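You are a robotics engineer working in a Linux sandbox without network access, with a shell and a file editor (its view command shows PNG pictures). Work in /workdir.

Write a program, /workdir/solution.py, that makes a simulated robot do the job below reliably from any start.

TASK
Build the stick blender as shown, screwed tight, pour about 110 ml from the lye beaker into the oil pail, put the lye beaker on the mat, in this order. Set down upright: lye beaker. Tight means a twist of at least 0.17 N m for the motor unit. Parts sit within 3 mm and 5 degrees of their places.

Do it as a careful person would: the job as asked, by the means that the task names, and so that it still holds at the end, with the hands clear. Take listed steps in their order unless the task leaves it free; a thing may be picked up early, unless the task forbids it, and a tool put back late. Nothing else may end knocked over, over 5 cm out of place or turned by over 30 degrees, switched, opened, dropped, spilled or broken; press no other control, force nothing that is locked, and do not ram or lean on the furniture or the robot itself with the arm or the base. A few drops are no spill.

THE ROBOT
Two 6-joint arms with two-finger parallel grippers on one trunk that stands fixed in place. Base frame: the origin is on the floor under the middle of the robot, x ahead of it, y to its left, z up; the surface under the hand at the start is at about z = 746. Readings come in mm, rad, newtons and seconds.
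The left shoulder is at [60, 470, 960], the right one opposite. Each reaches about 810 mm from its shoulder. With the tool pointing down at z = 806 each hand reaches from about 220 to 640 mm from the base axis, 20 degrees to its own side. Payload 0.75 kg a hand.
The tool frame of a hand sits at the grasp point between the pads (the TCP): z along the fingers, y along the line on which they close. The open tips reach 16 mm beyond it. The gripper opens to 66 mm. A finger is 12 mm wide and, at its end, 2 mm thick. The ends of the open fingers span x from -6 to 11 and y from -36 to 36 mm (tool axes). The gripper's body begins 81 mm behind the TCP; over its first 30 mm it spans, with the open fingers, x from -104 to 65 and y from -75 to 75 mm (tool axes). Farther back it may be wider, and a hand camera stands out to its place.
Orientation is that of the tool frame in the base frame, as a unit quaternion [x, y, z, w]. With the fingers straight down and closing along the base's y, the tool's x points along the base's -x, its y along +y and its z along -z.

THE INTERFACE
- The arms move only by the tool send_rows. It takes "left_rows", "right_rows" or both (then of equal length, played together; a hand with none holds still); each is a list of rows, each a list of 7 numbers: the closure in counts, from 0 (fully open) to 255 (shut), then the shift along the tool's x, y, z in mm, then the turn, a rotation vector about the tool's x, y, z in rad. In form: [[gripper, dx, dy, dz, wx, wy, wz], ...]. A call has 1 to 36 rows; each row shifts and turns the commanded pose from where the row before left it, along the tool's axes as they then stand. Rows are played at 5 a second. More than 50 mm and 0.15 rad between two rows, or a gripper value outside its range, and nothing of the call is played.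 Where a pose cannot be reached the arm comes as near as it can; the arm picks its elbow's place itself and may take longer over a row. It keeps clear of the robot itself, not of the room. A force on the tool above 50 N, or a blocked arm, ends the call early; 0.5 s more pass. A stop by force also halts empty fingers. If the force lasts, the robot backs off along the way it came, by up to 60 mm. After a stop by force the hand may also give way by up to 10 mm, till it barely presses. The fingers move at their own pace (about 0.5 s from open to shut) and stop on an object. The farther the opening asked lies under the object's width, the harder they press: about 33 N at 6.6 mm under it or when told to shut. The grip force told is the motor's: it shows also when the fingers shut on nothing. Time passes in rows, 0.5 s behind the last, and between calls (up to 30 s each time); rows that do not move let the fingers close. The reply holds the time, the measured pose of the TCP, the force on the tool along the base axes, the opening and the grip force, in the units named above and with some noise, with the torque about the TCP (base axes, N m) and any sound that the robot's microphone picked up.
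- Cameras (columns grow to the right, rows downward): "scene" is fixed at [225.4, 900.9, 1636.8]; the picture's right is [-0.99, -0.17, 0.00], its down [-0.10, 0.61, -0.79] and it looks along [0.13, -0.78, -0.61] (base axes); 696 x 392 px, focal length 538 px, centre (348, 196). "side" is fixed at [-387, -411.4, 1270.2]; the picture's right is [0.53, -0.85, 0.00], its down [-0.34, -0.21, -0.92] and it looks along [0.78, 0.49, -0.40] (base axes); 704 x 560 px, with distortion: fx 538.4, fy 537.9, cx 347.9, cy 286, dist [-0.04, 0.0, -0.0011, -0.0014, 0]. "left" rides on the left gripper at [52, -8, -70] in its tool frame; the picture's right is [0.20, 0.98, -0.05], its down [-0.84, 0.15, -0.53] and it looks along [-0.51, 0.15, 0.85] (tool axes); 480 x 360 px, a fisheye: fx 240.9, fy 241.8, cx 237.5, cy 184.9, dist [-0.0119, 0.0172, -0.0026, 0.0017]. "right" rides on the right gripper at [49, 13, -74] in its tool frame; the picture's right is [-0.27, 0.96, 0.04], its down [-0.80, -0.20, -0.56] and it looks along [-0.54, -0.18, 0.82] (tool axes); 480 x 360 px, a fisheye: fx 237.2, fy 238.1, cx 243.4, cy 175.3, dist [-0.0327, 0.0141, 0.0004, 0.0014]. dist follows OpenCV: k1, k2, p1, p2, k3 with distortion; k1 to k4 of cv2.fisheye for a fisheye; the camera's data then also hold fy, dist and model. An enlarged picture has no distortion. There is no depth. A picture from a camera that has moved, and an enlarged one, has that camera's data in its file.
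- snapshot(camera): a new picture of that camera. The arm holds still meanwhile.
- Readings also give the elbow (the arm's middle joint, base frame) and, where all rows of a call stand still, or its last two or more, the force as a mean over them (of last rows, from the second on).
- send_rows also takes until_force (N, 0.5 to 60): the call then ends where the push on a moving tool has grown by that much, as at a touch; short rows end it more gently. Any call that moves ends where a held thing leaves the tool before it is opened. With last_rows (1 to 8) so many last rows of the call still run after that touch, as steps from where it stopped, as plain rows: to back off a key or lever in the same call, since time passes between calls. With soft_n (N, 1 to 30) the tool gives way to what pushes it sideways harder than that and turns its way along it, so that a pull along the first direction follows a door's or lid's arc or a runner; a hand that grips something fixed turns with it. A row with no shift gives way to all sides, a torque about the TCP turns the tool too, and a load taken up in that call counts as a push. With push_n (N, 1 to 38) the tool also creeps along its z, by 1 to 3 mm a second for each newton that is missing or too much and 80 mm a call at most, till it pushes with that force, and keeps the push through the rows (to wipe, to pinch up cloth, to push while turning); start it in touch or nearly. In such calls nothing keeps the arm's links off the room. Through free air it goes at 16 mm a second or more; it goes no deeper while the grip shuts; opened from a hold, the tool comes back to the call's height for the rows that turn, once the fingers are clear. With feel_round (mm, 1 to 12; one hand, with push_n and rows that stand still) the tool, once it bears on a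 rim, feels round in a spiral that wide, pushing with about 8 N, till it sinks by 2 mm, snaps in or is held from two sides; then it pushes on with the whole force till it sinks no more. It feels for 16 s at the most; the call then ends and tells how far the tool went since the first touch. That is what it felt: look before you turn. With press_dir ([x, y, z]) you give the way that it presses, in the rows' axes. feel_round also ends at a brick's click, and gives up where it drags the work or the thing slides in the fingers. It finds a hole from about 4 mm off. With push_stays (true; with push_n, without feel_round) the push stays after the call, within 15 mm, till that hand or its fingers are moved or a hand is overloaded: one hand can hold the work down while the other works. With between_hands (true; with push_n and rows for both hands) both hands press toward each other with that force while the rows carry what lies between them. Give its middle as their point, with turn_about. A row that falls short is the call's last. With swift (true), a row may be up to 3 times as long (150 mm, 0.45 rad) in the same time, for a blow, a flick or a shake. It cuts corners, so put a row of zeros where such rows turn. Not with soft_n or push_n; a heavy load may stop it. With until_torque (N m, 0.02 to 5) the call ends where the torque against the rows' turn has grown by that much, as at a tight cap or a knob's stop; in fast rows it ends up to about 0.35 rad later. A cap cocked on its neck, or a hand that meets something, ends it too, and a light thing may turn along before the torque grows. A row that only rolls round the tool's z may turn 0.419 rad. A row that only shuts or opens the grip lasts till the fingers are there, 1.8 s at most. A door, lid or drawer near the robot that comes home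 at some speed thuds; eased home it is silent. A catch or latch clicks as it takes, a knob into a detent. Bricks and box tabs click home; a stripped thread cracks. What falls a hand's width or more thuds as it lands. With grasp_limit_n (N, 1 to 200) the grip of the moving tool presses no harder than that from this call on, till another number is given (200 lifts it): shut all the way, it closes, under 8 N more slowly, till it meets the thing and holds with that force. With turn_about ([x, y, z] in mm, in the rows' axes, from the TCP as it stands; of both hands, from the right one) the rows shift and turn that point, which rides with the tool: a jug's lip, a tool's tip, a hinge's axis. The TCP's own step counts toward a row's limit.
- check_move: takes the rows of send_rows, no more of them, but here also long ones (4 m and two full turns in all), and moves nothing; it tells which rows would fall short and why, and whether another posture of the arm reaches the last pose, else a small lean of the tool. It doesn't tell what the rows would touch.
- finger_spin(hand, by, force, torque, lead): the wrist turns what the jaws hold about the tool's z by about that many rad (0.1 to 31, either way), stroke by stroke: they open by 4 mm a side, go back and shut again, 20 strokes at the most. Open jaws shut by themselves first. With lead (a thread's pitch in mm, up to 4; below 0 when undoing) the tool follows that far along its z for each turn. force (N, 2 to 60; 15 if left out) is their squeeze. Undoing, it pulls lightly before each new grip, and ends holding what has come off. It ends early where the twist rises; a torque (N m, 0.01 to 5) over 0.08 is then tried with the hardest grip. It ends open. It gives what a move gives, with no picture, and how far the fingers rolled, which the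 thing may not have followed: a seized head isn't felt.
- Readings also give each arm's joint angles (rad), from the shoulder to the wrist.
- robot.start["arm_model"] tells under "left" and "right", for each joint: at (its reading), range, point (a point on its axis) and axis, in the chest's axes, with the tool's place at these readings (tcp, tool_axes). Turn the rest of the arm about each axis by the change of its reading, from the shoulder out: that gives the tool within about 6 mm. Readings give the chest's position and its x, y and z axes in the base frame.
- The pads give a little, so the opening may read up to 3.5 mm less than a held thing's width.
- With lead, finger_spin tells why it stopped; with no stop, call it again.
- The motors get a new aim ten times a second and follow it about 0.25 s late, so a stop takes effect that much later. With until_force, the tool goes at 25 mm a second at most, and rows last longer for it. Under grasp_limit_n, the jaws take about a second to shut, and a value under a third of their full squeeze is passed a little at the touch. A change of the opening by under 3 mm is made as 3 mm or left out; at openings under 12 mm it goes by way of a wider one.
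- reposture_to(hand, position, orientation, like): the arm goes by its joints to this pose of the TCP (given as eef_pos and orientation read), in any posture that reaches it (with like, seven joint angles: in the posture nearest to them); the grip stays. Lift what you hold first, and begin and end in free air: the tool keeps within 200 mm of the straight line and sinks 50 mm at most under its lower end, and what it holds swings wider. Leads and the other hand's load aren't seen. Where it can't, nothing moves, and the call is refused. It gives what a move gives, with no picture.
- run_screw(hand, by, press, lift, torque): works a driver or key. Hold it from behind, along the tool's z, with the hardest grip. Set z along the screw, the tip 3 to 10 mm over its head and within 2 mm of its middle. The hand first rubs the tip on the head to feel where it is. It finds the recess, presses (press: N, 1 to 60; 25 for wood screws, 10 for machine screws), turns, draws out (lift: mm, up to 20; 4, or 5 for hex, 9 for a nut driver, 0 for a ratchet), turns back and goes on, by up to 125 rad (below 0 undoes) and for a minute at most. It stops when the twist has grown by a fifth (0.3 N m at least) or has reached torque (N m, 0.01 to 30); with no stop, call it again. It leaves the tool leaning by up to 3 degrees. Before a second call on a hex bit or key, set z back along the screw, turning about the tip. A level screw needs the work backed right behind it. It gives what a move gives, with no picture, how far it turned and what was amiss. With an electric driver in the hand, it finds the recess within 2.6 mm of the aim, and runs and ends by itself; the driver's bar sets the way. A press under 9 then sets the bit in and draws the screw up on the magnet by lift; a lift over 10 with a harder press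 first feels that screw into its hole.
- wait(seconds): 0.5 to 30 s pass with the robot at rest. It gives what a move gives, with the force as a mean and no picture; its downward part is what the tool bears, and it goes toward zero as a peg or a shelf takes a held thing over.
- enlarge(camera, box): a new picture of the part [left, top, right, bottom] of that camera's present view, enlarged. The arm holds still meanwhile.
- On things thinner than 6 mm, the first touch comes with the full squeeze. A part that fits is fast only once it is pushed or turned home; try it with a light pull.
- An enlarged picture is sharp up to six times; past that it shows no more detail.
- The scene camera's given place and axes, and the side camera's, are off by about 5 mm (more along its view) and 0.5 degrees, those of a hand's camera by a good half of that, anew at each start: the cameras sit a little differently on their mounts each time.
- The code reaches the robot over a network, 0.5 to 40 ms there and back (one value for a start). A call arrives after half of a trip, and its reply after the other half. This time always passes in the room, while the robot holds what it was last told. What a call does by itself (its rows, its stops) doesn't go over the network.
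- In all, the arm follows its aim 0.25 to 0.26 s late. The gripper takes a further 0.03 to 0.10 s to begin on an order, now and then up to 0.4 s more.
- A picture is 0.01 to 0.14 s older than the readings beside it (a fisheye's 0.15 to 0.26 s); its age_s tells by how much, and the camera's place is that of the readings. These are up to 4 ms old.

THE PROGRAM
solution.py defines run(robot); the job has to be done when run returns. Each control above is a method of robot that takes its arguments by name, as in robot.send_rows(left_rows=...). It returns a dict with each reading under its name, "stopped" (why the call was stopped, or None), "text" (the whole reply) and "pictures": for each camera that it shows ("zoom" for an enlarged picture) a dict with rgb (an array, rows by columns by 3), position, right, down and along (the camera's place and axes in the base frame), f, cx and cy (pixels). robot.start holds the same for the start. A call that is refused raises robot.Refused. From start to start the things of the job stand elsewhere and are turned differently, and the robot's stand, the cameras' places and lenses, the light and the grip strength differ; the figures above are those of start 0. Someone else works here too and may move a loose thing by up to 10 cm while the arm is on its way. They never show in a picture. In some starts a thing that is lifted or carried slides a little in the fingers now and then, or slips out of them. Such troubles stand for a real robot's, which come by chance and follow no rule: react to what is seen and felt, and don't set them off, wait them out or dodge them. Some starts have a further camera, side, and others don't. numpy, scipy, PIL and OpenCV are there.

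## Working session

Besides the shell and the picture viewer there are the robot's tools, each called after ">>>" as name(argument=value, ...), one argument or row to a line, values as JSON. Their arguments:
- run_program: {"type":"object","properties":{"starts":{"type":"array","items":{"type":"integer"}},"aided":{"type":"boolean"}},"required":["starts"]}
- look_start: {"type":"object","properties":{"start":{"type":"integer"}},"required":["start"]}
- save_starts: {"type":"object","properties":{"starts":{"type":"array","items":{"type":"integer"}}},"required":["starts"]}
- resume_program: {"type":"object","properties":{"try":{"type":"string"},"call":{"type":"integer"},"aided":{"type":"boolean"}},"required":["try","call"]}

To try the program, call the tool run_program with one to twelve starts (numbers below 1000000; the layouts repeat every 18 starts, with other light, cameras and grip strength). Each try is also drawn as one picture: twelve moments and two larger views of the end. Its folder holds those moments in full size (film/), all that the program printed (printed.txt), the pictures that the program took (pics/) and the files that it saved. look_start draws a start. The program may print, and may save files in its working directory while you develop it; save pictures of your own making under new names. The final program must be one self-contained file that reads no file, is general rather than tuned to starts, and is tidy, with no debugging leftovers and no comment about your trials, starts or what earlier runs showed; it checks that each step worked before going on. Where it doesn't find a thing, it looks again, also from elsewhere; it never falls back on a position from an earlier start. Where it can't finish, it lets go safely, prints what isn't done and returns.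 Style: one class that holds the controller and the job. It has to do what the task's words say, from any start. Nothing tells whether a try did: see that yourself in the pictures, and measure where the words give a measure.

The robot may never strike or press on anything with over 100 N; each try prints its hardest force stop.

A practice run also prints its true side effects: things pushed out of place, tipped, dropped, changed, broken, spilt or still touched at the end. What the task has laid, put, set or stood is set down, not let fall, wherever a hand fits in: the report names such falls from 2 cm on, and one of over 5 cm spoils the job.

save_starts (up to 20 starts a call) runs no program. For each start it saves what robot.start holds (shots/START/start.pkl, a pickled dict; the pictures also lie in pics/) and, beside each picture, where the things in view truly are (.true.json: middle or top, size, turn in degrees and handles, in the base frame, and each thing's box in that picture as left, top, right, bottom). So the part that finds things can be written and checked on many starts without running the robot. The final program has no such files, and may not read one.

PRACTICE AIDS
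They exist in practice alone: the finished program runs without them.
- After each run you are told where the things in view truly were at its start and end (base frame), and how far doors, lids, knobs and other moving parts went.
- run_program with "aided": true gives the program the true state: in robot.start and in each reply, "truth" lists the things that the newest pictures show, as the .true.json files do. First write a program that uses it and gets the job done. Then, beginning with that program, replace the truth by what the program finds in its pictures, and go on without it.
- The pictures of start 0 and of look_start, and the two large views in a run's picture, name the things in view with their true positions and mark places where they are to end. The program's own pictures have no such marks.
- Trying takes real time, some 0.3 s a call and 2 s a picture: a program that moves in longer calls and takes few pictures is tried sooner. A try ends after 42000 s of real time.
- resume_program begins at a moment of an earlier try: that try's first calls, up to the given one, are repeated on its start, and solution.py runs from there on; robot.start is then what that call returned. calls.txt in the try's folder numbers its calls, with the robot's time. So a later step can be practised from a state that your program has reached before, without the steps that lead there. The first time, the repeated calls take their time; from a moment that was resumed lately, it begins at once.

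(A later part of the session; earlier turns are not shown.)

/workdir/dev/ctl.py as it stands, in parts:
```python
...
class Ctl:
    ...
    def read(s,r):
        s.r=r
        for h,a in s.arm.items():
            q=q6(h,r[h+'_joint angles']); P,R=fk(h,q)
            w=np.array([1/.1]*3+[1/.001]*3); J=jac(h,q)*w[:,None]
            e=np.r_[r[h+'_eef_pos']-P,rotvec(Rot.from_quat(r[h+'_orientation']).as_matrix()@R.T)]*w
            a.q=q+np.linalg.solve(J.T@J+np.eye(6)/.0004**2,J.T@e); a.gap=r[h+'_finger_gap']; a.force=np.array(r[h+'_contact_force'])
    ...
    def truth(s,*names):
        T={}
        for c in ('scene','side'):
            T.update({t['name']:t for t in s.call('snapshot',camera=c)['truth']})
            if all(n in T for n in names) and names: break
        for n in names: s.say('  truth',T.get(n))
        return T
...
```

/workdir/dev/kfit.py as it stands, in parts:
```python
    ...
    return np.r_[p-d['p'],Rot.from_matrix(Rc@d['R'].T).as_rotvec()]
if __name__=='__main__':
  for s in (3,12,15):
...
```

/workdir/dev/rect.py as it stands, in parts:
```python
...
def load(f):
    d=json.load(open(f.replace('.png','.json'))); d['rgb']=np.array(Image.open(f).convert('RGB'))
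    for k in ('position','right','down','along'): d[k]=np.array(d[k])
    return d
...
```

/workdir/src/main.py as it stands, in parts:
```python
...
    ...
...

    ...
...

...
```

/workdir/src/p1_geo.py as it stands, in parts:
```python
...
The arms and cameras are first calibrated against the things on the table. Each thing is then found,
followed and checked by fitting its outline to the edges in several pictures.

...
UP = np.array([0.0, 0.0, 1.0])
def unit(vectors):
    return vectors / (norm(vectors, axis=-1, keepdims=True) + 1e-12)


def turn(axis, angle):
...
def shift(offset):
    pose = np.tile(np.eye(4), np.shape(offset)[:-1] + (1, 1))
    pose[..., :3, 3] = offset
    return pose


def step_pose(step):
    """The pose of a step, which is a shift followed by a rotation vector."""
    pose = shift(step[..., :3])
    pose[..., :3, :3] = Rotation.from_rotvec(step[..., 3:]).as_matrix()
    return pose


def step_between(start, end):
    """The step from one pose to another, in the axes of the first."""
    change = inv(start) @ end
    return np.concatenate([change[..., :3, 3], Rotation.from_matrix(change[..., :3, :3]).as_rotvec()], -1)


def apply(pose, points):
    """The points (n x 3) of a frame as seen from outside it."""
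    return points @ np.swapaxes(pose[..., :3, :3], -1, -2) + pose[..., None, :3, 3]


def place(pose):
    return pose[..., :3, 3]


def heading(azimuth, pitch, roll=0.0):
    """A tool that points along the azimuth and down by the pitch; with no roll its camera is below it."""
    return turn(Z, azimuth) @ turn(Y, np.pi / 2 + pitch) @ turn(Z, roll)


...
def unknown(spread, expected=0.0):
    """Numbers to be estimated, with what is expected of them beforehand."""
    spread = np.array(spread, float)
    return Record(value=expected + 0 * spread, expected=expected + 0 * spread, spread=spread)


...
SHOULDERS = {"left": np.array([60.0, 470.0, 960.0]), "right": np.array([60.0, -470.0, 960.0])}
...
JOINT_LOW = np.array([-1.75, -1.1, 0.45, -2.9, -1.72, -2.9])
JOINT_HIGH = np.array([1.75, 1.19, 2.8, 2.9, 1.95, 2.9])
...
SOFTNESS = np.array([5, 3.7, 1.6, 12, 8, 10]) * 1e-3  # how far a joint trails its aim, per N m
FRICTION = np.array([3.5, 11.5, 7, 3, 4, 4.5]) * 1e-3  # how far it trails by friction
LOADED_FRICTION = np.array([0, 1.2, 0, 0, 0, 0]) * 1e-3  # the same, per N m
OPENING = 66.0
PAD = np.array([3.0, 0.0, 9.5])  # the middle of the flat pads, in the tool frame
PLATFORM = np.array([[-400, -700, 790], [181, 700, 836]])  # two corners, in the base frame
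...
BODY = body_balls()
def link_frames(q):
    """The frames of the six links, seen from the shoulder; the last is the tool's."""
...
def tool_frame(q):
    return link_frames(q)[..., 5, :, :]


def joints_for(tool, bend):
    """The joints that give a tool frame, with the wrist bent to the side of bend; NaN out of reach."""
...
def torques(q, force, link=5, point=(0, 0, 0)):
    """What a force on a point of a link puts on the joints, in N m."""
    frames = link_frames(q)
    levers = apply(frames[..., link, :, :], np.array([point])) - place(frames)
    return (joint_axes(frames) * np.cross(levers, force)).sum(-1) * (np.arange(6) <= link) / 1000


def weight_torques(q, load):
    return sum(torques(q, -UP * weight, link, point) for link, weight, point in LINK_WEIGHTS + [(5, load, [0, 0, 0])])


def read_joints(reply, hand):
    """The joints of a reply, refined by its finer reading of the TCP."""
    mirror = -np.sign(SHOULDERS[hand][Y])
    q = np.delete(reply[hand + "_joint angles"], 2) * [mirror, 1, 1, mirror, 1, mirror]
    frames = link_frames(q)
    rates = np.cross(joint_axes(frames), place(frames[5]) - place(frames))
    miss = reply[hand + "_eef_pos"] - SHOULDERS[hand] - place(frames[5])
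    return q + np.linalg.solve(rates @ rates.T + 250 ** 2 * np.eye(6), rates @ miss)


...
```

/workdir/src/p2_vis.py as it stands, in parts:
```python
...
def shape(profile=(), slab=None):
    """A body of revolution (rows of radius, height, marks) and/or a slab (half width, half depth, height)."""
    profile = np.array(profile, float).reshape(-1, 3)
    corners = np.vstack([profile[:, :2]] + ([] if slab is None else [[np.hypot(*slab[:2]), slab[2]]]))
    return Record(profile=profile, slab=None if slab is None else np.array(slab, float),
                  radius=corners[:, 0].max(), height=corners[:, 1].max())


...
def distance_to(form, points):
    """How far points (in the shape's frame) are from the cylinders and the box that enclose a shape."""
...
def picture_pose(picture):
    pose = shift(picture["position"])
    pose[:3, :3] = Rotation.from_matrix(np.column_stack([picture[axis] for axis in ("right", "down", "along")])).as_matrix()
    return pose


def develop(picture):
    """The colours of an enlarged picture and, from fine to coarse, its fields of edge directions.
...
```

```bash
cd /workdir/src && cat > p3_ctl.py <<'E'

# ----------------------------------------------------------------------------------------- the job

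TABLE_HEIGHT = 746.0  # roughly, in the base frame
WORK_AREA = np.array([[200.0, -520.0], [700.0, 620.0]])  # two corners
SURVEY_SPOTS = np.array([[430, -260, 30], [330, 60, 30], [540, 60, 30], [330, 380, 30], [540, 380, 30]], float)
SURVEY_FLOOR = 255.0  # the arms stay above this till they know what stands on the table
GAZE = 0.25  # a hand's camera sees past the fingers at this angle to them
TRAVEL_ROOM = 25.0
JOINT_LEVERS = np.array([450, 450, 380, 150, 200, 80])  # about how far the hand moves, per rad
PARKED = np.array([0.0, -0.45, 1.75, 0.0, 1.3, 0.0])


class BlenderJob:
    """The controller of both arms and all cameras, and the job that they do."""

    def __init__(self, robot):
        self.robot = robot
        self.random = np.random.default_rng(0)
        self.table = unknown([10], TABLE_HEIGHT)
        self.kit_scale = unknown([0.06], 1.0)
        self.floor = SURVEY_FLOOR
        self.things = {}
        self.heard = ""
        self.at_rest = False
        self.arms = {}
        for hand in SHOULDERS:
            q = read_joints(robot.start, hand)
            self.arms[hand] = Record(
                name=hand, q=q, aim=q, aim_known=False, way=np.ones(6), bias=np.zeros((2, 6)),
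                closure=0.0, gap=robot.start[hand + "_finger_gap"], twist=0.0, load=0.0, held=None,
                offsets=unknown(np.radians([1.2, 0.5, 0.7, 3, 2, 2])), base=unknown([6, 6, 3]),
                sag=unknown([0, 5e-4, 1e-3, 2e-3, 2e-3, 0], np.array([0, 0, 1.7e-3, 3e-3, 1e-3, 0])))
        self.cameras = {}
        for name, picture in robot.start["pictures"].items():
            arm = self.arms.get(name)
            self.cameras[name] = Record(
                name=name, arm=arm, mount=self.mount_of(arm, picture), fisheye=picture.get("model") == "fisheye",
                focal=picture["f"], centre=np.array([picture["cx"], picture["cy"]]),
                size=np.array(picture["rgb"].shape[1::-1]),
                error=unknown([3] * 3 + [0.005] * 3 if arm else [7] * 3 + [0.009] * 3))

    # ------------------------------------------------------------------------- where everything is

    def frames(self, arm, q):
        """Where an arm's links truly are when its joints read q."""
        true = q + arm.offsets.value + arm.sag.value * weight_torques(q, arm.load)
        return shift(SHOULDERS[arm.name] + arm.base.value - UP * self.table.value) @ link_frames(true)

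    def tool(self, arm, q=None):
        return self.frames(arm, arm.q if q is None else q)[..., 5, :, :]

    def joints(self, arm, tool, bend):
        """What the joints read when the tool truly has this pose."""
        true = joints_for(shift(UP * self.table.value - SHOULDERS[arm.name] - arm.base.value) @ tool, bend)
        return true - arm.offsets.value - arm.sag.value * weight_torques(true, arm.load)

    def other(self, arm):
        return next(other for other in self.arms.values() if other is not arm)

    def posture(self):
        return {hand: Record(q=arm.q, gap=arm.gap) for hand, arm in self.arms.items()}

    @staticmethod
    def mount_of(arm, picture):
        """A camera's given pose, on its hand or in the base frame."""
        carrier = shift(SHOULDERS[arm.name]) @ tool_frame(arm.q) if arm else np.eye(4)
        return inv(carrier) @ picture_pose(picture)

    def camera_pose(self, camera, mount, posture):
        carrier = self.tool(camera.arm, posture[camera.name].q) if camera.arm else shift(-UP * self.table.value)
        return carrier @ mount @ step_pose(camera.error.value)

    def look_pose(self, look):
        return self.camera_pose(look.camera, look.mount, look.posture) @ inv(step_pose(look.slack))

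    def pose(self, thing):
        """A thing's frame: the origin at the middle of its foot, z along its axis."""
        carrier = self.tool(thing.holder) if thing.holder else np.eye(4)
        return carrier @ thing.pose @ step_pose(thing.nudge.value)

    def shape_frame(self, thing, pose=None):
        return (self.pose(thing) if pose is None else pose) @ np.diag([thing.scale.value[0]] * 3 + [1])

    def point_of(self, thing, height):
        """A point on a thing's axis; the height is that of its unscaled shape."""
        return apply(self.shape_frame(thing), UP[None] * height)[0]

    def middle(self, thing):
        return self.point_of(thing, thing.form.height / 2)

    def balls(self, arm, q, gap):
        frames = self.frames(arm, q)[..., BODY.link, :3, :]
        centres = BODY.centre + np.outer(BODY.jaw, [0, gap / 2, 0])
        return np.einsum("...nij,nj->...ni", frames[..., :3], centres) + frames[..., 3]

    def room(self, arm, q, gap=None, touching=(), cargo=None):
        """How much room an arm has beyond the safety margins, at each of a list of postures.

        The fingers and the cargo (a thing and its pose in the tool frame) may meet the things in touching.
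        """
        centres, radii = self.balls(arm, q, arm.gap if gap is None else gap), BODY.radius
        own, moving = BODY.link <= 1, BODY.link >= 2
        hand = centres[:, BODY.link == 5]
        room = (norm(hand[:, ::3, None] - centres[:, None, own], axis=-1) - radii[own] - 30).min((1, 2))
        centres, radii, tips = centres[:, moving], radii[moving], BODY.jaw[moving] != 0
        carried, hold = cargo or (arm.held, arm.held and arm.held.pose)
        if carried:
            ends = min(carried.form.radius, carried.form.height / 2)
            axis = np.outer(np.linspace(ends, carried.form.height - ends, 5), UP)
            centres = np.concatenate([centres, apply(self.shape_frame(carried, self.tool(arm, q) @ hold), axis)], 1)
            radii = np.append(radii, [carried.form.radius * 1.15] * 5)
            tips = np.append(tips, [True] * 5)
        limits = [room, (centres[..., Z] - radii - self.floor - 3)[:, :moving.sum()].min(1)]
        low, high = PLATFORM - UP * self.table.value
        limits.append((norm(centres - np.clip(centres, low, high), axis=-1) - radii - 12).min(1))
        other = self.other(arm)
        for centre, radius in zip(self.balls(other, other.q, other.gap), BODY.radius):
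            limits.append((norm(centres - centre, axis=-1) - radii - radius - 12).min(1))
        for thing in self.things.values():
            if thing is not carried:
                points = apply(inv(self.shape_frame(thing)), centres)
                distances = distance_to(thing.form, points) * thing.scale.value - radii - 7
                limits.append(distances[:, ~(tips & (thing.name in touching))].min(1))
        return np.minimum.reduce(limits)

    # ------------------------------------------------------------------------------ moving the arms

    def call(self, control, **arguments):
        reply = getattr(self.robot, control)(**arguments)
        for hand, arm in self.arms.items():
            if hand + "_eef_pos" in reply:
                arm.q, arm.gap = read_joints(reply, hand), reply[hand + "_finger_gap"]
                arm.twist = reply[hand + "_ft_torque"][Z]
        self.heard += " ".join(line for line in reply["text"].splitlines() if "heard" in line)
        return reply

    def pause(self, seconds=0.5):
        self.call("wait", seconds=seconds)
        self.at_rest = True

    def play(self, arm, aims, **options):
        """Sends the rows that take an arm's commanded joints straight from one aim to the next."""
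        path = [arm.aim]
        for aim in aims:
            frames = tool_frame(np.linspace(path[-1], aim, 9))
            steps = 8 * step_between(frames[:-1], frames[1:])
            count = int(max(norm(steps[:, :3], axis=1).max() / 42, norm(steps[:, 3:], axis=1).max() / 0.125)) + 1
            path.extend(np.linspace(path[-1], aim, count + 1)[1:])
        frames = tool_frame(np.array(path))
        rows = [[float(arm.closure), *step] for step in step_between(frames[:-1], frames[1:]).tolist()]
        arm.aim, self.at_rest = path[-1], False
        for first in range(0, len(rows), 36):
            reply = self.call("send_rows", **{arm.name + "_rows": rows[first:first + 36]}, **options)
            if reply["stopped"] or "short by" in reply["text"]:
                arm.aim_known = False
            if reply["stopped"]:
                arm.aim = arm.q
                raise RuntimeError(f"the {arm.name} arm was stopped: {reply['stopped']}")

    @staticmethod
    def lead(arm, q, way):
        """How far the aim has to be ahead of joints that are to come to rest at q, moving that way."""
        weight = weight_torques(q, arm.load)
        return way * (FRICTION + LOADED_FRICTION * abs(weight)) - SOFTNESS * weight + np.where(way > 0, *arm.bias)

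    def follow(self, arm, path, force=None):
        """Moves along a path of joints: in free air, learning from the miss, or else bearing with a force."""
        q, aims = arm.q, []
        for target in path:
            bearing = 0 if force is None else SOFTNESS * torques(target, force)
            moves = abs(target - q) > 6e-4
            way = np.where(moves, np.sign(target - q), arm.way)
            if not aims and (way != arm.way).any():  # joints that turn back first take up their play
                aims.append(np.where(way != arm.way, q + self.lead(arm, q, way) - 0.002 * way + bearing, arm.aim))
            aims.append(target + self.lead(arm, target, way) + bearing)
            q, arm.way = np.where(moves, target, q), way
        self.play(arm, aims + aims[-1:])
        if arm.q[4] * arm.aim[4] < 0:
            arm.aim = joints_for(tool_frame(arm.aim), np.sign(arm.q[4]))
        elif force is None and arm.aim_known:
            arm.bias[(arm.way < 0).astype(int), range(6)] += 0.45 * np.clip(path[-1] - arm.q, -0.015, 0.015)
        elif force is None:
            arm.aim, arm.aim_known = arm.q + self.lead(arm, arm.q, arm.way), True

    def path_through(self, arm, tools):
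        path = self.joints(arm, tools, np.sign(arm.q[4]))
        if not ((path > JOINT_LOW - 0.1) & (path < JOINT_HIGH + 0.1)).all():
            raise RuntimeError(f"the {arm.name} arm cannot follow its path")
        return path

    def line(self, arm, goal, force=None, stride=15.0):
        """Moves the tool straight to a pose, slowing down toward it."""
        start = self.tool(arm)
        step = step_between(start, goal)
        length = max(norm(step[:3]), 200 * norm(step[3:]), 1e-6)
        left = [0.0]
        while left[0] + min(stride, 2 + left[0]) < length:
            left.insert(0, left[0] + min(stride, 2 + left[0]))
        self.follow(arm, self.path_through(arm, start @ step_pose(np.outer(1 - np.array(left) / length, step))), force)

    def settle(self, arm, goal, point=PAD, within=0.5):
        """Moves the tool to a pose and corrects it till a point of the tool frame is where it should be."""
        for attempt in range(12):
            step = step_between(goal @ shift(point), self.tool(arm) @ shift(point))
            miss = goal[:3, :3] @ step[:3]
            if norm(miss[:2]) < within * (1 + attempt / 12) and abs(miss[Z]) < 1.5 and norm(step[3:]) < 0.015:
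                return
            if attempt >= 4 and norm(miss) > 5:
                raise RuntimeError(f"something holds the {arm.name} arm back")
            self.line(arm, goal)

    def route(self, arm, goal):
        """Postures between which straight joint moves lead to the goal with room to spare."""
        ends = np.array([arm.q, goal])
        ends_room = self.room(arm, ends)

        def is_clear(postures):
            away = norm((postures[:, None] - ends) * JOINT_LEVERS, axis=-1)
            return self.room(arm, postures) > np.minimum(TRAVEL_ROOM, (ends_room - 4 + 0.12 * away).min(1))

        for count in (60, 300):
            nodes = arm.q + self.random.random((count, 1)) * (goal - arm.q) + self.random.random((count, 1)) * (
                self.random.normal([0, -0.4, -0.1, 0, 0, 0], [0.5, 0.4, 0.4, 0.7, 0.7, 0.5], (count, 6)))
            nodes = nodes[strain(nodes) < np.inf]
            nodes = np.vstack([ends, nodes[is_clear(nodes)]])
            change = nodes[:, None] - nodes
            costs = norm(change * JOINT_LEVERS, axis=-1) + 80
            costs[(np.outer(nodes[:, 4], nodes[:, 4]) < 0) & (abs(change[..., 3]) > 1.5 * abs(change[..., 4]))] = np.inf
            checked = set()
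            while True:
                total, towards = dijkstra(costs, indices=1, return_predecessors=True)
                if total[0] == np.inf:
                    break
                chain = [0]
                while chain[-1] != 1:
                    chain.append(towards[chain[-1]])
                for a, b in zip(chain, chain[1:]):
                    if (a, b) not in checked and not is_clear(np.linspace(nodes[a], nodes[b], int(costs[a, b] / 14))).all():
                        costs[a, b] = costs[b, a] = np.inf
                        break
                    checked.add((a, b))
                else:
                    return nodes[chain[1:]]
        raise RuntimeError(f"the {arm.name} arm finds no free way")

    def travel(self, arm, goal):
        for _ in range(3):
            if abs(arm.q - goal).max() < 0.06:
                return
            for posture in self.route(arm, goal):
                self.follow(arm, [posture + 0.04 * unit(arm.q - posture), posture])
                if arm.q[4] * posture[4] < 0:
                    break
        raise RuntimeError(f"the {arm.name} arm does not get where it is sent")

    def park(self, arm):
        self.travel(arm, PARKED)

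    def set_gap(self, arm, gap, **options):
        arm.closure = float(np.clip(255 * (1 - gap / OPENING), 0, 255))
        self.play(arm, [arm.aim] * 2, **options)

E
cat >> p1_geo.py <<'E'

def strain(q):
    """How awkward a posture is: small in mid-range, infinite past a limit or with the wrist straight."""
    spare = np.concatenate([q - JOINT_LOW, JOINT_HIGH - q, abs(q[..., 4:5]) - 0.3], -1)
    return np.where((spare > 0).all(-1), (np.maximum(1 - spare / 0.35, 0) ** 2).sum(-1), np.inf)

E
cat > p4_see.py <<'E'
    # --------------------------------------------------------------------------------------- seeing

    def look(self, camera, target, width):
        """An enlarged picture of a place, as a list that is empty if the camera does not point there."""
        posture = self.posture()
        seen = apply(inv(self.camera_pose(camera, camera.mount, posture)), target[None])[0]
        angle = np.arctan2(norm(seen[:2]), seen[Z])
        pixel = camera.centre + camera.focal * unit(seen[:2]) * (angle if camera.fisheye else np.tan(angle))
        if angle > 0.95 or (pixel < 0).any() or (pixel > camera.size).any():
            return []
        half = np.clip(camera.focal * np.arctan(width / 2 / norm(seen)), camera.size[1] / 12, camera.size[0] / 4)
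        pixel = np.clip(pixel, half + 1, camera.size - half - 1)
        if not self.at_rest:
            self.pause()
        box = [*(pixel - half).tolist(), *(pixel + half).tolist()]
        picture = self.call("enlarge", camera=camera.name, box=box)["pictures"]["zoom"]
        look = develop(picture)
        look.camera, look.mount, look.posture = camera, self.mount_of(camera.arm, picture), self.posture()
        look.slack = np.zeros(6)
        return [look]

    def vantages(self, arm, target, distances, pitches):
        """Free postures from which a hand's camera faces a target, and the camera's places in them."""
        azimuth, pitch, roll, distance = self.random.uniform(*zip((-np.pi, np.pi), pitches, (-1.2, 1.2), distances), (4000, 4)).T
        gaze = shift(target) @ heading(azimuth, pitch, roll) @ shift(np.outer(-distance, UP))
        tools = gaze @ turn(Y, GAZE) @ shift(-place(self.cameras[arm.name].mount))
        q = self.joints(arm, tools, 1)
        easy = np.flatnonzero(strain(q) < 0.5)[:600]
        free = easy[self.room(arm, q[easy]) > TRAVEL_ROOM]
        return q[free], place(gaze)[free]

    def tour(self):
        """Pictures of the whole work area from all cameras, the hands' from postures that differ widely."""
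        looks = []
        for arm in self.arms.values():
            self.park(arm)
        for camera in self.cameras.values():
            if not camera.arm:
                looks += [look for spot in SURVEY_SPOTS for look in self.look(camera, spot, 330)]
        for arm in self.arms.values():
            postures, _ = self.vantages(arm, np.array([430, 40 + SHOULDERS[arm.name][Y] / 8, 0]), (380, 560), (0.65, 1.4))
            stations = [postures[0]]
            while len(stations) < 6:
                apart = norm((postures[:, None] - stations) / postures.std(0), axis=-1)
                stations.append(postures[apart.min(1).argmax()])
            while stations:
                self.travel(arm, stations.pop(norm((stations - arm.q) * JOINT_LEVERS, axis=1).argmin()))
                looks += [look for spot in SURVEY_SPOTS for look in self.look(self.cameras[arm.name], spot, 380)]
            self.park(arm)
        return looks

E
cat > p5_job.py <<'E'
    def run(self):
        self.looks = self.tour()


def run(robot):
    BlenderJob(robot).run()
E
cat > hooks.py <<'E'

# ================================================================ development hooks (not part of the program)
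import pickle as _pickle, time as _time, os as _os, io as _io, traceback as _tb
np.set_printoptions(precision=2, suppress=True, linewidth=200)
cv2.setNumThreads(1)
DEV = Record(n=0, pics=0, f=None, t0=_time.time(), truth={}, calls=[], dumps=0)
def say(*a): print(DEV.n, '%4.0fs' % (_time.time() - DEV.t0), *a, file=DEV.f, flush=True)
class _P(_pickle.Pickler):
    def reducer_override(s, o):
        if isinstance(o, Record) and hasattr(o, 'fields'): return Record, (), {k: v for k, v in vars(o).items() if k not in ('colours', 'fields')}
        return NotImplemented
def dump(job, label, *extra):
    DEV.dumps += 1; name = '%03d_%s.pkl' % (DEV.dumps, label); _os.makedirs('st', exist_ok=True)
    _P(open('st/' + name, 'wb')).dump(({k: v for k, v in vars(job).items() if k != 'robot'}, extra, dict(DEV.truth), DEV.n)); return name
_call = BlenderJob.call
def _call2(self, control, **kw):
    r = _call(self, control, **kw); DEV.n += 1
    for t in r.get('truth') or []: DEV.truth[t['name']] = dict(t, n=DEV.n)
    DEV.calls.append((DEV.n, control, {k: v for k, v in r.items() if k not in ('pictures', 'text')}, {h: (a.q, a.aim) for h, a in self.arms.items()}))
    extra = [l for l in r['text'].split('\n') if not l.startswith(('t:', 'left_', 'right_', 'chest', 'left joints', 'right joints', 'taken', 'stops so far')) and 'times; it has' not in l]
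    if r['stopped'] or extra: say('   !!', control, r['stopped'], extra)
    return r
BlenderJob.call = _call2
_look = BlenderJob.look
def _look2(self, *a):
    L = _look(self, *a)
    for l in L: l.file = '%s/pics/%03d_zoom.png' % (_os.getcwd(), DEV.n)
    return L
BlenderJob.look = _look2
def run(robot):
    DEV.f = open('log.txt', 'w'); DEV.t0 = _time.time()
    for t in robot.start.get('truth') or []: DEV.truth[t['name']] = dict(t, n=0)
    job = BlenderJob(robot)
    try: job.run()
    except BaseException: say(_tb.format_exc()); raise
    finally: dump(job, 'end'); _pickle.dump(DEV.calls, open('calls.pkl', 'wb')); say('end cpu %.0f' % _time.process_time())
E
cat > build.sh <<'E'
cd /workdir/src; cat p1_geo.py p2_vis.py p3_ctl.py p4_see.py p5_job.py > main.py; cat main.py hooks.py $1 > ../solution.py
E
sh build.sh; cat > fake.py <<'E'
import pickle, time, numpy as np
from main import *
class Fake:
    """kinematic stand-in for the robot"""
    Refused=KeyError
    def __init__(s,n):
        s.start=pickle.load(open(f'/workdir/shots/{n}/start.pkl','rb')); s.q={h:read_joints(s.start,h) for h in SHOULDERS}; s.n=0; s.pics=0; s.gap={h:66 for h in SHOULDERS}
    def reply(s):
        r=dict(text='',stopped=None); s.n+=1
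        for h,q in s.q.items():
            m=-np.sign(SHOULDERS[h][1]); r.update({h+'_joint angles':np.insert(q*[m,1,1,m,1,m],2,0),h+'_eef_pos':place(tool_frame(q))+SHOULDERS[h],h+'_finger_gap':s.gap[h],h+'_ft_torque':[0,0,0]})
        return r
    def wait(s,seconds): return s.reply()
    def send_rows(s,**kw):
        for h in s.q:
            for row in kw.get(h+'_rows',[]):
                assert norm(row[1:4])<50 and norm(row[4:])<.15
                T=tool_frame(s.q[h])@step_pose(np.array(row[1:])); s.q[h]=min((joints_for(T,b) for b in(1,-1)),key=lambda q:abs(q-s.q[h]).sum())
        return s.reply()
    def enlarge(s,camera,box):
        s.pics+=1; p=dict(s.start['pictures'][camera]); p['rgb']=p['rgb'][:64,:64]; return dict(text='',stopped=None,pictures=dict(zoom=p))
if __name__=='__main__':
    for n in (0,4,11):
        t=time.time(); r=Fake(n); j=BlenderJob(r); L=j.tour(); print(n,r.n,r.pics,time.time()-t)
    np.set_printoptions(precision=2,suppress=True)
    for h in SHOULDERS:
        Q,c=np.unique([l.posture[h].q for l in L if l.camera.name==h],axis=0,return_counts=True); print(np.c_[Q,c,place(j.tool(j.arms[h],Q)).round()])
E
export OMP_NUM_THREADS=1 OPENBLAS_NUM_THREADS=1; python3 fake.py; cat ../runs/024_start3/calls.txt | head -12 | cut -c1-150; ls ../runs/024_start3/pics | head -20 | tr '\n' ' '
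```

```text
0 30 61 0.5635595321655273
4 30 61 0.47672057151794434
11 30 58 0.4878706932067871
[[ -1.46  -0.76   2.19   0.42   1.18  -2.17   4.   161.   248.   355.  ]
 [ -0.87   0.58   0.72   0.02   1.74  -2.6    4.   400.    73.   312.  ]
 [ -0.86  -0.14   1.51   0.16   1.45   1.14   3.   328.   210.   391.  ]
 [ -0.27  -0.89   2.32  -0.32   1.11   1.59   4.   249.   360.   332.  ]
 [  0.12   0.41   1.11  -0.64   1.75   2.45   4.   516.   406.   318.  ]
 [  0.3   -0.48   2.1   -0.7    1.61   0.31   5.   287.   405.   340.  ]]
[[   0.04   -0.33    2.07    0.75    1.15   -2.64    4.    368.   -335.
   319.  ]
 [   0.12    0.43    0.91    0.59    1.75   -2.15    4.    517.   -305.
   362.  ]
 [   0.94    0.63    0.62   -0.14    1.7    -1.66    4.    403.    -44.
   320.  ]
 [   1.04   -0.05    1.36   -0.12    1.54    0.27    5.    279.   -146.
   401.  ]
 [   1.28   -0.83    2.36   -0.46    1.04   -0.11    4.    198.   -277.
   319.  ]
 [   1.44    0.55    0.66   -0.45    1.83    1.92    3.    208.     17.
   362.  ]]
1 2.1 s reposture_to
2 5.7 s reposture_to
3 6.7 s wait
4 6.7 s snapshot
5 6.8 s enlarge
6 6.8 s snapshot
7 6.9 s enlarge
8 11.1 s reposture_to
9 12.1 s wait
10 12.1 s snapshot
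11 12.2 s enlarge
12 12.2 s snapshot
000_left.json 000_left.png 000_right.json 000_right.png 000_scene.json 000_scene.png 000_side.json 000_side.png 005_side.json 005_side.png 006_zoom.json 006_zoom.png 007_side.json 007_side.png 008_zoom.json 008_zoom.png 012_side.json 012_side.png 013_zoom.json 013_zoom.png 
```

```bash
cd /workdir/src && python3 - <<'E'
s=open('hooks.py').read()
s=s.replace("for l in L: l.file = '%s/pics/%03d_zoom.png' % (_os.getcwd(), DEV.n)","for l in L: l.file = (_os.getcwd(), DEV.pics); DEV.pics += 1")
open('hooks.py','w').write(s)
E
cat > x1.py <<'E'
_run=BlenderJob.run
def _run2(self):
    _run(self)
    for c in ('scene','side'): self.call('snapshot',camera=c)
BlenderJob.run=_run2
E
sh build.sh x1.py
```

```text
(no output)
```

>>> run_program(
  starts=[18,19,20],
  aided=true,
)

```text
start 18: the program ran to its end; ended at 83 s after 94 calls; force stops 0; side effects: none; picture: runs/025_start18/film.png
truly, at the start (base frame, mm): beater rod middle [422.0, 267.0, 821.0], turned -65.0 degrees; blender shaft middle [326.0, 3.0, 818.0], turned 133.0 degrees; drive coupling middle [305.0, -68.0, 756.0], turned -77.0 degrees; motor unit middle [559.0, 163.0, 774.0], turned -73.0 degrees; battery pack middle [612.0, 252.0, 771.0], turned -20.0 degrees; lye beaker middle [306.0, -178.0, 793.0], turned 25.0 degrees; oil pail middle [491.0, -131.0, 794.0], turned -164.0 degrees; mat top [438.0, -331.0, 749.0], turned -104.0 degrees
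truly, at the end (base frame, mm): beater rod middle [422.0, 267.0, 821.0], turned -65.0 degrees; blender shaft middle [326.0, 3.0, 818.0], turned 133.0 degrees; drive coupling middle [305.0, -68.0, 756.0], turned -77.0 degrees; motor unit middle [559.0, 163.0, 774.0], turned -73.0 degrees; battery pack middle [612.0, 252.0, 771.0], turned -20.0 degrees; lye beaker middle [306.0, -178.0, 793.0], turned 25.0 degrees; oil pail middle [491.0, -131.0, 794.0], turned -164.0 degrees; mat top [438.0, -331.0, 749.0], turned -104.0 degrees

start 19: the program ran to its end; ended at 80 s after 92 calls; force stops 0; side effects: none; picture: runs/025_start19/film.png
truly, at the start (base frame, mm): beater rod middle [362.0, 162.0, 802.0], turned -54.0 degrees; blender shaft middle [550.0, 207.0, 799.0], turned 136.0 degrees; drive coupling middle [339.0, 218.0, 744.0], turned -132.0 degrees; motor unit middle [289.0, 417.0, 760.0], turned -110.0 degrees; battery pack middle [354.0, -10.0, 757.0], turned 135.0 degrees; lye beaker middle [409.0, -335.0, 782.0], turned 10.0 degrees; oil pail middle [388.0, -202.0, 782.0], turned 98.0 degrees; mat top [522.0, -365.0, 738.0], turned -84.0 degrees
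truly, at the end (base frame, mm): beater rod middle [362.0, 162.0, 802.0], turned -54.0 degrees; blender shaft middle [550.0, 207.0, 799.0], turned 136.0 degrees; drive coupling middle [339.0, 218.0, 744.0], turned -132.0 degrees; motor unit middle [289.0, 417.0, 760.0], turned -110.0 degrees; battery pack middle [354.0, -10.0, 757.0], turned 135.0 degrees; lye beaker middle [409.0, -335.0, 782.0], turned 10.0 degrees; oil pail middle [388.0, -202.0, 782.0], turned 98.0 degrees; mat top [522.0, -365.0, 738.0], turned -84.0 degrees

start 20: the program ran to its end; ended at 86 s after 93 calls; force stops 0; side effects: none; picture: runs/025_start20/film.png
truly, at the start (base frame, mm): beater rod middle [248.0, 30.0, 809.0], turned 85.0 degrees; blender shaft middle [503.0, 218.0, 806.0], turned -123.0 degrees; drive coupling middle [537.0, -5.0, 747.0], turned 113.0 degrees; motor unit middle [309.0, 206.0, 764.0], turned 104.0 degrees; battery pack middle [432.0, 126.0, 761.0], turned -83.0 degrees; lye beaker middle [227.0, -91.0, 784.0], turned 21.0 degrees; oil pail middle [417.0, -188.0, 785.0], turned -153.0 degrees; mat top [445.0, -343.0, 740.0], turned -85.0 degrees
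truly, at the end (base frame, mm): beater rod middle [248.0, 30.0, 809.0], turned 85.0 degrees; blender shaft middle [503.0, 218.0, 806.0], turned -123.0 degrees; drive coupling middle [537.0, -5.0, 747.0], turned 113.0 degrees; motor unit middle [309.0, 206.0, 764.0], turned 104.0 degrees; battery pack middle [432.0, 126.0, 761.0], turned -83.0 degrees; lye beaker middle [227.0, -91.0, 784.0], turned 21.0 degrees; oil pail middle [417.0, -188.0, 785.0], turned -153.0 degrees; mat top [445.0, -343.0, 740.0], turned -85.0 degrees
```

```bash
cd /workdir; for r in runs/025*; do cut -c1-250 $r/log.txt; stat -c '%w %y' $r/log.txt; done; du -sh runs/025*
```

```text
94   71s end cpu 4
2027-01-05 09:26:31.618768877 +0000 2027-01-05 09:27:42.540559576 +0000
92   66s end cpu 3
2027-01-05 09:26:31.322768865 +0000 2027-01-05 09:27:37.518732004 +0000
93   72s end cpu 3
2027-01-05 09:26:42.042769317 +0000 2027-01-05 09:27:53.897948360 +0000
27M	runs/025_start18
25M	runs/025_start19
29M	runs/025_start20
```

>>> run_program(
  starts=[21,22,23,24,25,26,27,28,29,30,31,32],
  aided=true,
)

```text
start 21: the program ran to its end; ended at 88 s after 93 calls; force stops 0; side effects: none; picture: runs/026_start21/film.png
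truly, at the start (base frame, mm): beater rod middle [270.0, 382.0, 822.0], turned 62.0 degrees; blender shaft middle [263.0, 10.0, 819.0], turned -174.0 degrees; drive coupling middle [425.0, 392.0, 759.0], turned 95.0 degrees; motor unit middle [454.0, 273.0, 776.0], turned -17.0 degrees; battery pack middle [300.0, 90.0, 773.0], turned -52.0 degrees; lye beaker middle [345.0, -174.0, 797.0], turned 52.0 degrees; oil pail middle [483.0, -119.0, 797.0], turned 90.0 degrees; mat top [520.0, -259.0, 752.0], turned -80.0 degrees
truly, at the end (base frame, mm): beater rod middle [270.0, 382.0, 822.0], turned 62.0 degrees; blender shaft middle [263.0, 10.0, 819.0], turned -174.0 degrees; drive coupling middle [425.0, 392.0, 759.0], turned 95.0 degrees; motor unit middle [454.0, 273.0, 776.0], turned -17.0 degrees; battery pack middle [300.0, 90.0, 773.0], turned -52.0 degrees; lye beaker middle [345.0, -174.0, 797.0], turned 52.0 degrees; oil pail middle [483.0, -119.0, 797.0], turned 90.0 degrees; mat top [520.0, -259.0, 752.0], turned -80.0 degrees

start 22: the program ran to its end; ended at 79 s after 91 calls; force stops 0; side effects: none; picture: runs/026_start22/film.png
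truly, at the start (base frame, mm): beater rod middle [354.0, 220.0, 811.0], turned -168.0 degrees; blender shaft middle [359.0, 115.0, 808.0], turned 111.0 degrees; drive coupling middle [566.0, -102.0, 748.0], turned 51.0 degrees; motor unit middle [545.0, 411.0, 765.0], turned -49.0 degrees; battery pack middle [472.0, 138.0, 762.0], turned 9.0 degrees; lye beaker middle [487.0, -225.0, 785.0], turned -83.0 degrees; oil pail middle [317.0, -84.0, 785.0], turned -139.0 degrees; mat top [427.0, -355.0, 740.0], turned -98.0 degrees
truly, at the end (base frame, mm): beater rod middle [354.0, 220.0, 811.0], turned -168.0 degrees; blender shaft middle [359.0, 115.0, 808.0], turned 111.0 degrees; drive coupling middle [566.0, -102.0, 748.0], turned 51.0 degrees; motor unit middle [545.0, 411.0, 765.0], turned -49.0 degrees; battery pack middle [472.0, 138.0, 762.0], turned 9.0 degrees; lye beaker middle [487.0, -225.0, 785.0], turned -83.0 degrees; oil pail middle [317.0, -84.0, 785.0], turned -139.0 degrees; mat top [427.0, -355.0, 740.0], turned -98.0 degrees

start 23: the program ran to its end; ended at 82 s after 91 calls; force stops 0; side effects: none; picture: runs/026_start23/film.png
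truly, at the start (base frame, mm): beater rod middle [547.0, 163.0, 819.0], turned 12.0 degrees; blender shaft middle [377.0, 418.0, 816.0], turned 173.0 degrees; drive coupling middle [287.0, 57.0, 753.0], turned -41.0 degrees; motor unit middle [352.0, 179.0, 771.0], turned 25.0 degrees; battery pack middle [435.0, 297.0, 768.0], turned 42.0 degrees; lye beaker middle [378.0, -345.0, 790.0], turned 168.0 degrees; oil pail middle [521.0, -45.0, 790.0], turned -96.0 degrees; mat top [541.0, -260.0, 746.0], turned -76.0 degrees
truly, at the end (base frame, mm): beater rod middle [547.0, 163.0, 819.0], turned 12.0 degrees; blender shaft middle [377.0, 418.0, 816.0], turned 173.0 degrees; drive coupling middle [287.0, 57.0, 753.0], turned -41.0 degrees; motor unit middle [352.0, 179.0, 771.0], turned 25.0 degrees; battery pack middle [435.0, 297.0, 768.0], turned 42.0 degrees; lye beaker middle [378.0, -345.0, 790.0], turned 168.0 degrees; oil pail middle [521.0, -45.0, 790.0], turned -96.0 degrees; mat top [541.0, -260.0, 746.0], turned -76.0 degrees

start 24: the program ran to its end; ended at 83 s after 95 calls; force stops 0; side effects: none; picture: runs/026_start24/film.png
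truly, at the start (base frame, mm): beater rod middle [221.0, 93.0, 812.0], turned -22.0 degrees; blender shaft middle [301.0, 182.0, 808.0], turned 154.0 degrees; drive coupling middle [522.0, -27.0, 746.0], turned 136.0 degrees; motor unit middle [382.0, 320.0, 764.0], turned -142.0 degrees; battery pack middle [254.0, 327.0, 761.0], turned -139.0 degrees; lye beaker middle [521.0, -154.0, 783.0], turned -22.0 degrees; oil pail middle [347.0, -193.0, 783.0], turned 109.0 degrees; mat top [459.0, -362.0, 739.0], turned -87.0 degrees
truly, at the end (base frame, mm): beater rod middle [221.0, 93.0, 812.0], turned -22.0 degrees; blender shaft middle [301.0, 182.0, 808.0], turned 154.0 degrees; drive coupling middle [522.0, -27.0, 746.0], turned 136.0 degrees; motor unit middle [382.0, 320.0, 764.0], turned -142.0 degrees; battery pack middle [254.0, 327.0, 761.0], turned -139.0 degrees; lye beaker middle [521.0, -154.0, 783.0], turned -22.0 degrees; oil pail middle [347.0, -193.0, 783.0], turned 109.0 degrees; mat top [459.0, -362.0, 739.0], turned -87.0 degrees

start 25: the program ran to its end; ended at 85 s after 96 calls; force stops 0; side effects: none; picture: runs/026_start25/film.png
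truly, at the start (base frame, mm): beater rod middle [285.0, 263.0, 807.0], turned 43.0 degrees; blender shaft middle [498.0, 362.0, 804.0], turned 1.0 degrees; drive coupling middle [389.0, 90.0, 747.0], turned 75.0 degrees; motor unit middle [474.0, 96.0, 763.0], turned -47.0 degrees; battery pack middle [406.0, 253.0, 760.0], turned 118.0 degrees; lye beaker middle [343.0, -202.0, 785.0], turned 110.0 degrees; oil pail middle [275.0, -1.0, 785.0], turned -21.0 degrees; mat top [433.0, -373.0, 740.0], turned -92.0 degrees
truly, at the end (base frame, mm): beater rod middle [285.0, 263.0, 807.0], turned 43.0 degrees; blender shaft middle [498.0, 362.0, 804.0], turned 1.0 degrees; drive coupling middle [389.0, 90.0, 747.0], turned 75.0 degrees; motor unit middle [474.0, 96.0, 763.0], turned -47.0 degrees; battery pack middle [406.0, 253.0, 760.0], turned 118.0 degrees; lye beaker middle [343.0, -202.0, 785.0], turned 110.0 degrees; oil pail middle [275.0, -1.0, 785.0], turned -21.0 degrees; mat top [433.0, -373.0, 740.0], turned -92.0 degrees

start 26: the program ran to its end; ended at 82 s after 93 calls; force stops 0; side effects: none; picture: runs/026_start26/film.png
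truly, at the start (base frame, mm): beater rod middle [270.0, 173.0, 824.0], turned 81.0 degrees; blender shaft middle [222.0, 299.0, 821.0], turned 151.0 degrees; drive coupling middle [345.0, 517.0, 758.0], turned 26.0 degrees; motor unit middle [321.0, 320.0, 776.0], turned 86.0 degrees; battery pack middle [478.0, 336.0, 773.0], turned -147.0 degrees; lye beaker middle [373.0, -148.0, 795.0], turned -110.0 degrees; oil pail middle [453.0, 34.0, 795.0], turned 20.0 degrees; mat top [521.0, -146.0, 750.0], turned -79.0 degrees
truly, at the end (base frame, mm): beater rod middle [270.0, 173.0, 824.0], turned 81.0 degrees; blender shaft middle [222.0, 299.0, 821.0], turned 151.0 degrees; drive coupling middle [345.0, 517.0, 758.0], turned 26.0 degrees; motor unit middle [321.0, 320.0, 776.0], turned 86.0 degrees; battery pack middle [478.0, 336.0, 773.0], turned -147.0 degrees; lye beaker middle [373.0, -148.0, 795.0], turned -110.0 degrees; oil pail middle [453.0, 34.0, 795.0], turned 20.0 degrees; mat top [521.0, -146.0, 750.0], turned -79.0 degrees

start 27: the program ran to its end; ended at 84 s after 92 calls; force stops 0; side effects: none; picture: runs/026_start27/film.png
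truly, at the start (base frame, mm): beater rod middle [340.0, 188.0, 810.0], turned -169.0 degrees; blender shaft middle [628.0, 298.0, 808.0], turned 31.0 degrees; drive coupling middle [519.0, 48.0, 751.0], turned 96.0 degrees; motor unit middle [403.0, 74.0, 767.0], turned -172.0 degrees; battery pack middle [349.0, -34.0, 764.0], turned 53.0 degrees; lye beaker middle [371.0, -383.0, 789.0], turned 128.0 degrees; oil pail middle [385.0, -212.0, 790.0], turned 67.0 degrees; mat top [477.0, -415.0, 745.0], turned -94.0 degrees
truly, at the end (base frame, mm): beater rod middle [340.0, 188.0, 810.0], turned -169.0 degrees; blender shaft middle [628.0, 298.0, 808.0], turned 31.0 degrees; drive coupling middle [519.0, 48.0, 751.0], turned 96.0 degrees; motor unit middle [403.0, 74.0, 767.0], turned -172.0 degrees; battery pack middle [349.0, -34.0, 764.0], turned 53.0 degrees; lye beaker middle [371.0, -383.0, 789.0], turned 128.0 degrees; oil pail middle [385.0, -212.0, 790.0], turned 67.0 degrees; mat top [477.0, -415.0, 745.0], turned -94.0 degrees

start 28: the program ran to its end; ended at 81 s after 92 calls; force stops 0; side effects: none; picture: runs/026_start28/film.png
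truly, at the start (base frame, mm): beater rod middle [535.0, 19.0, 818.0], turned 11.0 degrees; blender shaft middle [347.0, 346.0, 815.0], turned -179.0 degrees; drive coupling middle [296.0, 68.0, 758.0], turned 47.0 degrees; motor unit middle [445.0, 463.0, 774.0], turned -63.0 degrees; battery pack middle [434.0, 187.0, 771.0], turned -54.0 degrees; lye beaker middle [298.0, -99.0, 796.0], turned 30.0 degrees; oil pail middle [478.0, -100.0, 796.0], turned -125.0 degrees; mat top [430.0, -313.0, 752.0], turned -94.0 degrees
truly, at the end (base frame, mm): beater rod middle [535.0, 19.0, 818.0], turned 11.0 degrees; blender shaft middle [347.0, 346.0, 815.0], turned -179.0 degrees; drive coupling middle [296.0, 68.0, 758.0], turned 47.0 degrees; motor unit middle [445.0, 463.0, 774.0], turned -63.0 degrees; battery pack middle [434.0, 187.0, 771.0], turned -54.0 degrees; lye beaker middle [298.0, -99.0, 796.0], turned 30.0 degrees; oil pail middle [478.0, -100.0, 796.0], turned -125.0 degrees; mat top [430.0, -313.0, 752.0], turned -94.0 degrees

start 29: the program ran to its end; ended at 78 s after 91 calls; force stops 0; side effects: none; picture: runs/026_start29/film.png
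truly, at the start (base frame, mm): beater rod middle [504.0, 419.0, 816.0], turned 82.0 degrees; blender shaft middle [491.0, 278.0, 813.0], turned -104.0 degrees; drive coupling middle [295.0, 259.0, 754.0], turned 180.0 degrees; motor unit middle [400.0, 219.0, 771.0], turned 98.0 degrees; battery pack middle [642.0, 479.0, 768.0], turned 176.0 degrees; lye beaker middle [372.0, -131.0, 791.0], turned -179.0 degrees; oil pail middle [598.0, -34.0, 791.0], turned -172.0 degrees; mat top [567.0, -206.0, 747.0], turned -83.0 degrees
truly, at the end (base frame, mm): beater rod middle [504.0, 419.0, 816.0], turned 82.0 degrees; blender shaft middle [491.0, 278.0, 813.0], turned -104.0 degrees; drive coupling middle [295.0, 259.0, 754.0], turned 180.0 degrees; motor unit middle [400.0, 219.0, 771.0], turned 98.0 degrees; battery pack middle [642.0, 479.0, 768.0], turned 176.0 degrees; lye beaker middle [372.0, -131.0, 791.0], turned -179.0 degrees; oil pail middle [598.0, -34.0, 791.0], turned -172.0 degrees; mat top [567.0, -206.0, 747.0], turned -83.0 degrees

start 30: the program ran to its end; ended at 89 s after 92 calls; force stops 0; side effects: none; picture: runs/026_start30/film.png
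truly, at the start (base frame, mm): beater rod middle [455.0, 211.0, 820.0], turned -151.0 degrees; blender shaft middle [365.0, 121.0, 817.0], turned -27.0 degrees; drive coupling middle [307.0, 42.0, 760.0], turned 15.0 degrees; motor unit middle [371.0, 300.0, 776.0], turned 166.0 degrees; battery pack middle [533.0, 170.0, 773.0], turned 161.0 degrees; lye beaker middle [605.0, -109.0, 798.0], turned -132.0 degrees; oil pail middle [388.0, -94.0, 798.0], turned -160.0 degrees; mat top [564.0, -321.0, 753.0], turned -83.0 degrees
truly, at the end (base frame, mm): beater rod middle [455.0, 211.0, 820.0], turned -151.0 degrees; blender shaft middle [365.0, 121.0, 817.0], turned -27.0 degrees; drive coupling middle [307.0, 42.0, 760.0], turned 15.0 degrees; motor unit middle [371.0, 300.0, 776.0], turned 166.0 degrees; battery pack middle [533.0, 170.0, 773.0], turned 161.0 degrees; lye beaker middle [605.0, -109.0, 798.0], turned -132.0 degrees; oil pail middle [388.0, -94.0, 798.0], turned -160.0 degrees; mat top [564.0, -321.0, 753.0], turned -83.0 degrees

start 31: the program ran to its end; ended at 84 s after 91 calls; force stops 0; side effects: none; picture: runs/026_start31/film.png
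truly, at the start (base frame, mm): beater rod middle [546.0, 289.0, 807.0], turned 113.0 degrees; blender shaft middle [454.0, 259.0, 804.0], turned -55.0 degrees; drive coupling middle [347.0, 21.0, 746.0], turned -26.0 degrees; motor unit middle [565.0, -9.0, 763.0], turned -103.0 degrees; battery pack middle [276.0, 49.0, 760.0], turned 70.0 degrees; lye beaker middle [286.0, -332.0, 784.0], turned -173.0 degrees; oil pail middle [380.0, -131.0, 784.0], turned -8.0 degrees; mat top [427.0, -317.0, 740.0], turned -95.0 degrees
truly, at the end (base frame, mm): beater rod middle [546.0, 289.0, 807.0], turned 113.0 degrees; blender shaft middle [454.0, 259.0, 804.0], turned -55.0 degrees; drive coupling middle [347.0, 21.0, 746.0], turned -26.0 degrees; motor unit middle [565.0, -9.0, 763.0], turned -103.0 degrees; battery pack middle [276.0, 49.0, 760.0], turned 70.0 degrees; lye beaker middle [286.0, -332.0, 784.0], turned -173.0 degrees; oil pail middle [380.0, -131.0, 784.0], turned -8.0 degrees; mat top [427.0, -317.0, 740.0], turned -95.0 degrees

start 32: the program ran to its end; ended at 84 s after 92 calls; force stops 0; side effects: none; picture: runs/026_start32/film.png
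truly, at the start (base frame, mm): beater rod middle [270.0, 454.0, 816.0], turned 175.0 degrees; blender shaft middle [406.0, 525.0, 813.0], turned 83.0 degrees; drive coupling middle [331.0, 481.0, 757.0], turned -30.0 degrees; motor unit middle [297.0, 326.0, 773.0], turned -55.0 degrees; battery pack middle [411.0, 415.0, 770.0], turned 110.0 degrees; lye beaker middle [352.0, -39.0, 795.0], turned -94.0 degrees; oil pail middle [554.0, 76.0, 795.0], turned 6.0 degrees; mat top [567.0, -91.0, 750.0], turned -75.0 degrees; leaflet middle [728.0, 309.0, 880.0], turned -73.0 degrees
truly, at the end (base frame, mm): beater rod middle [270.0, 454.0, 816.0], turned 175.0 degrees; blender shaft middle [406.0, 525.0, 813.0], turned 83.0 degrees; drive coupling middle [331.0, 481.0, 757.0], turned -30.0 degrees; motor unit middle [297.0, 326.0, 773.0], turned -55.0 degrees; battery pack middle [411.0, 415.0, 770.0], turned 110.0 degrees; lye beaker middle [352.0, -39.0, 795.0], turned -94.0 degrees; oil pail middle [554.0, 76.0, 795.0], turned 6.0 degrees; mat top [567.0, -91.0, 750.0], turned -75.0 degrees
```

```bash
cd /workdir; for r in runs/026*; do echo $(cut -c1-250 $r/log.txt) $(stat -c '%w' $r/log.txt | cut -c12-19); done
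```

```text
93 80s end cpu 3 09:30:53
91 75s end cpu 3 09:30:25
91 75s end cpu 3 09:30:54
95 79s end cpu 3 09:30:56
96 82s end cpu 3 09:30:56
93 78s end cpu 3 09:30:55
92 80s end cpu 3 09:30:25
92 77s end cpu 3 09:30:22
91 73s end cpu 3 09:30:25
92 85s end cpu 3 09:30:25
91 76s end cpu 3 09:30:56
92 80s end cpu 3 09:30:24
```

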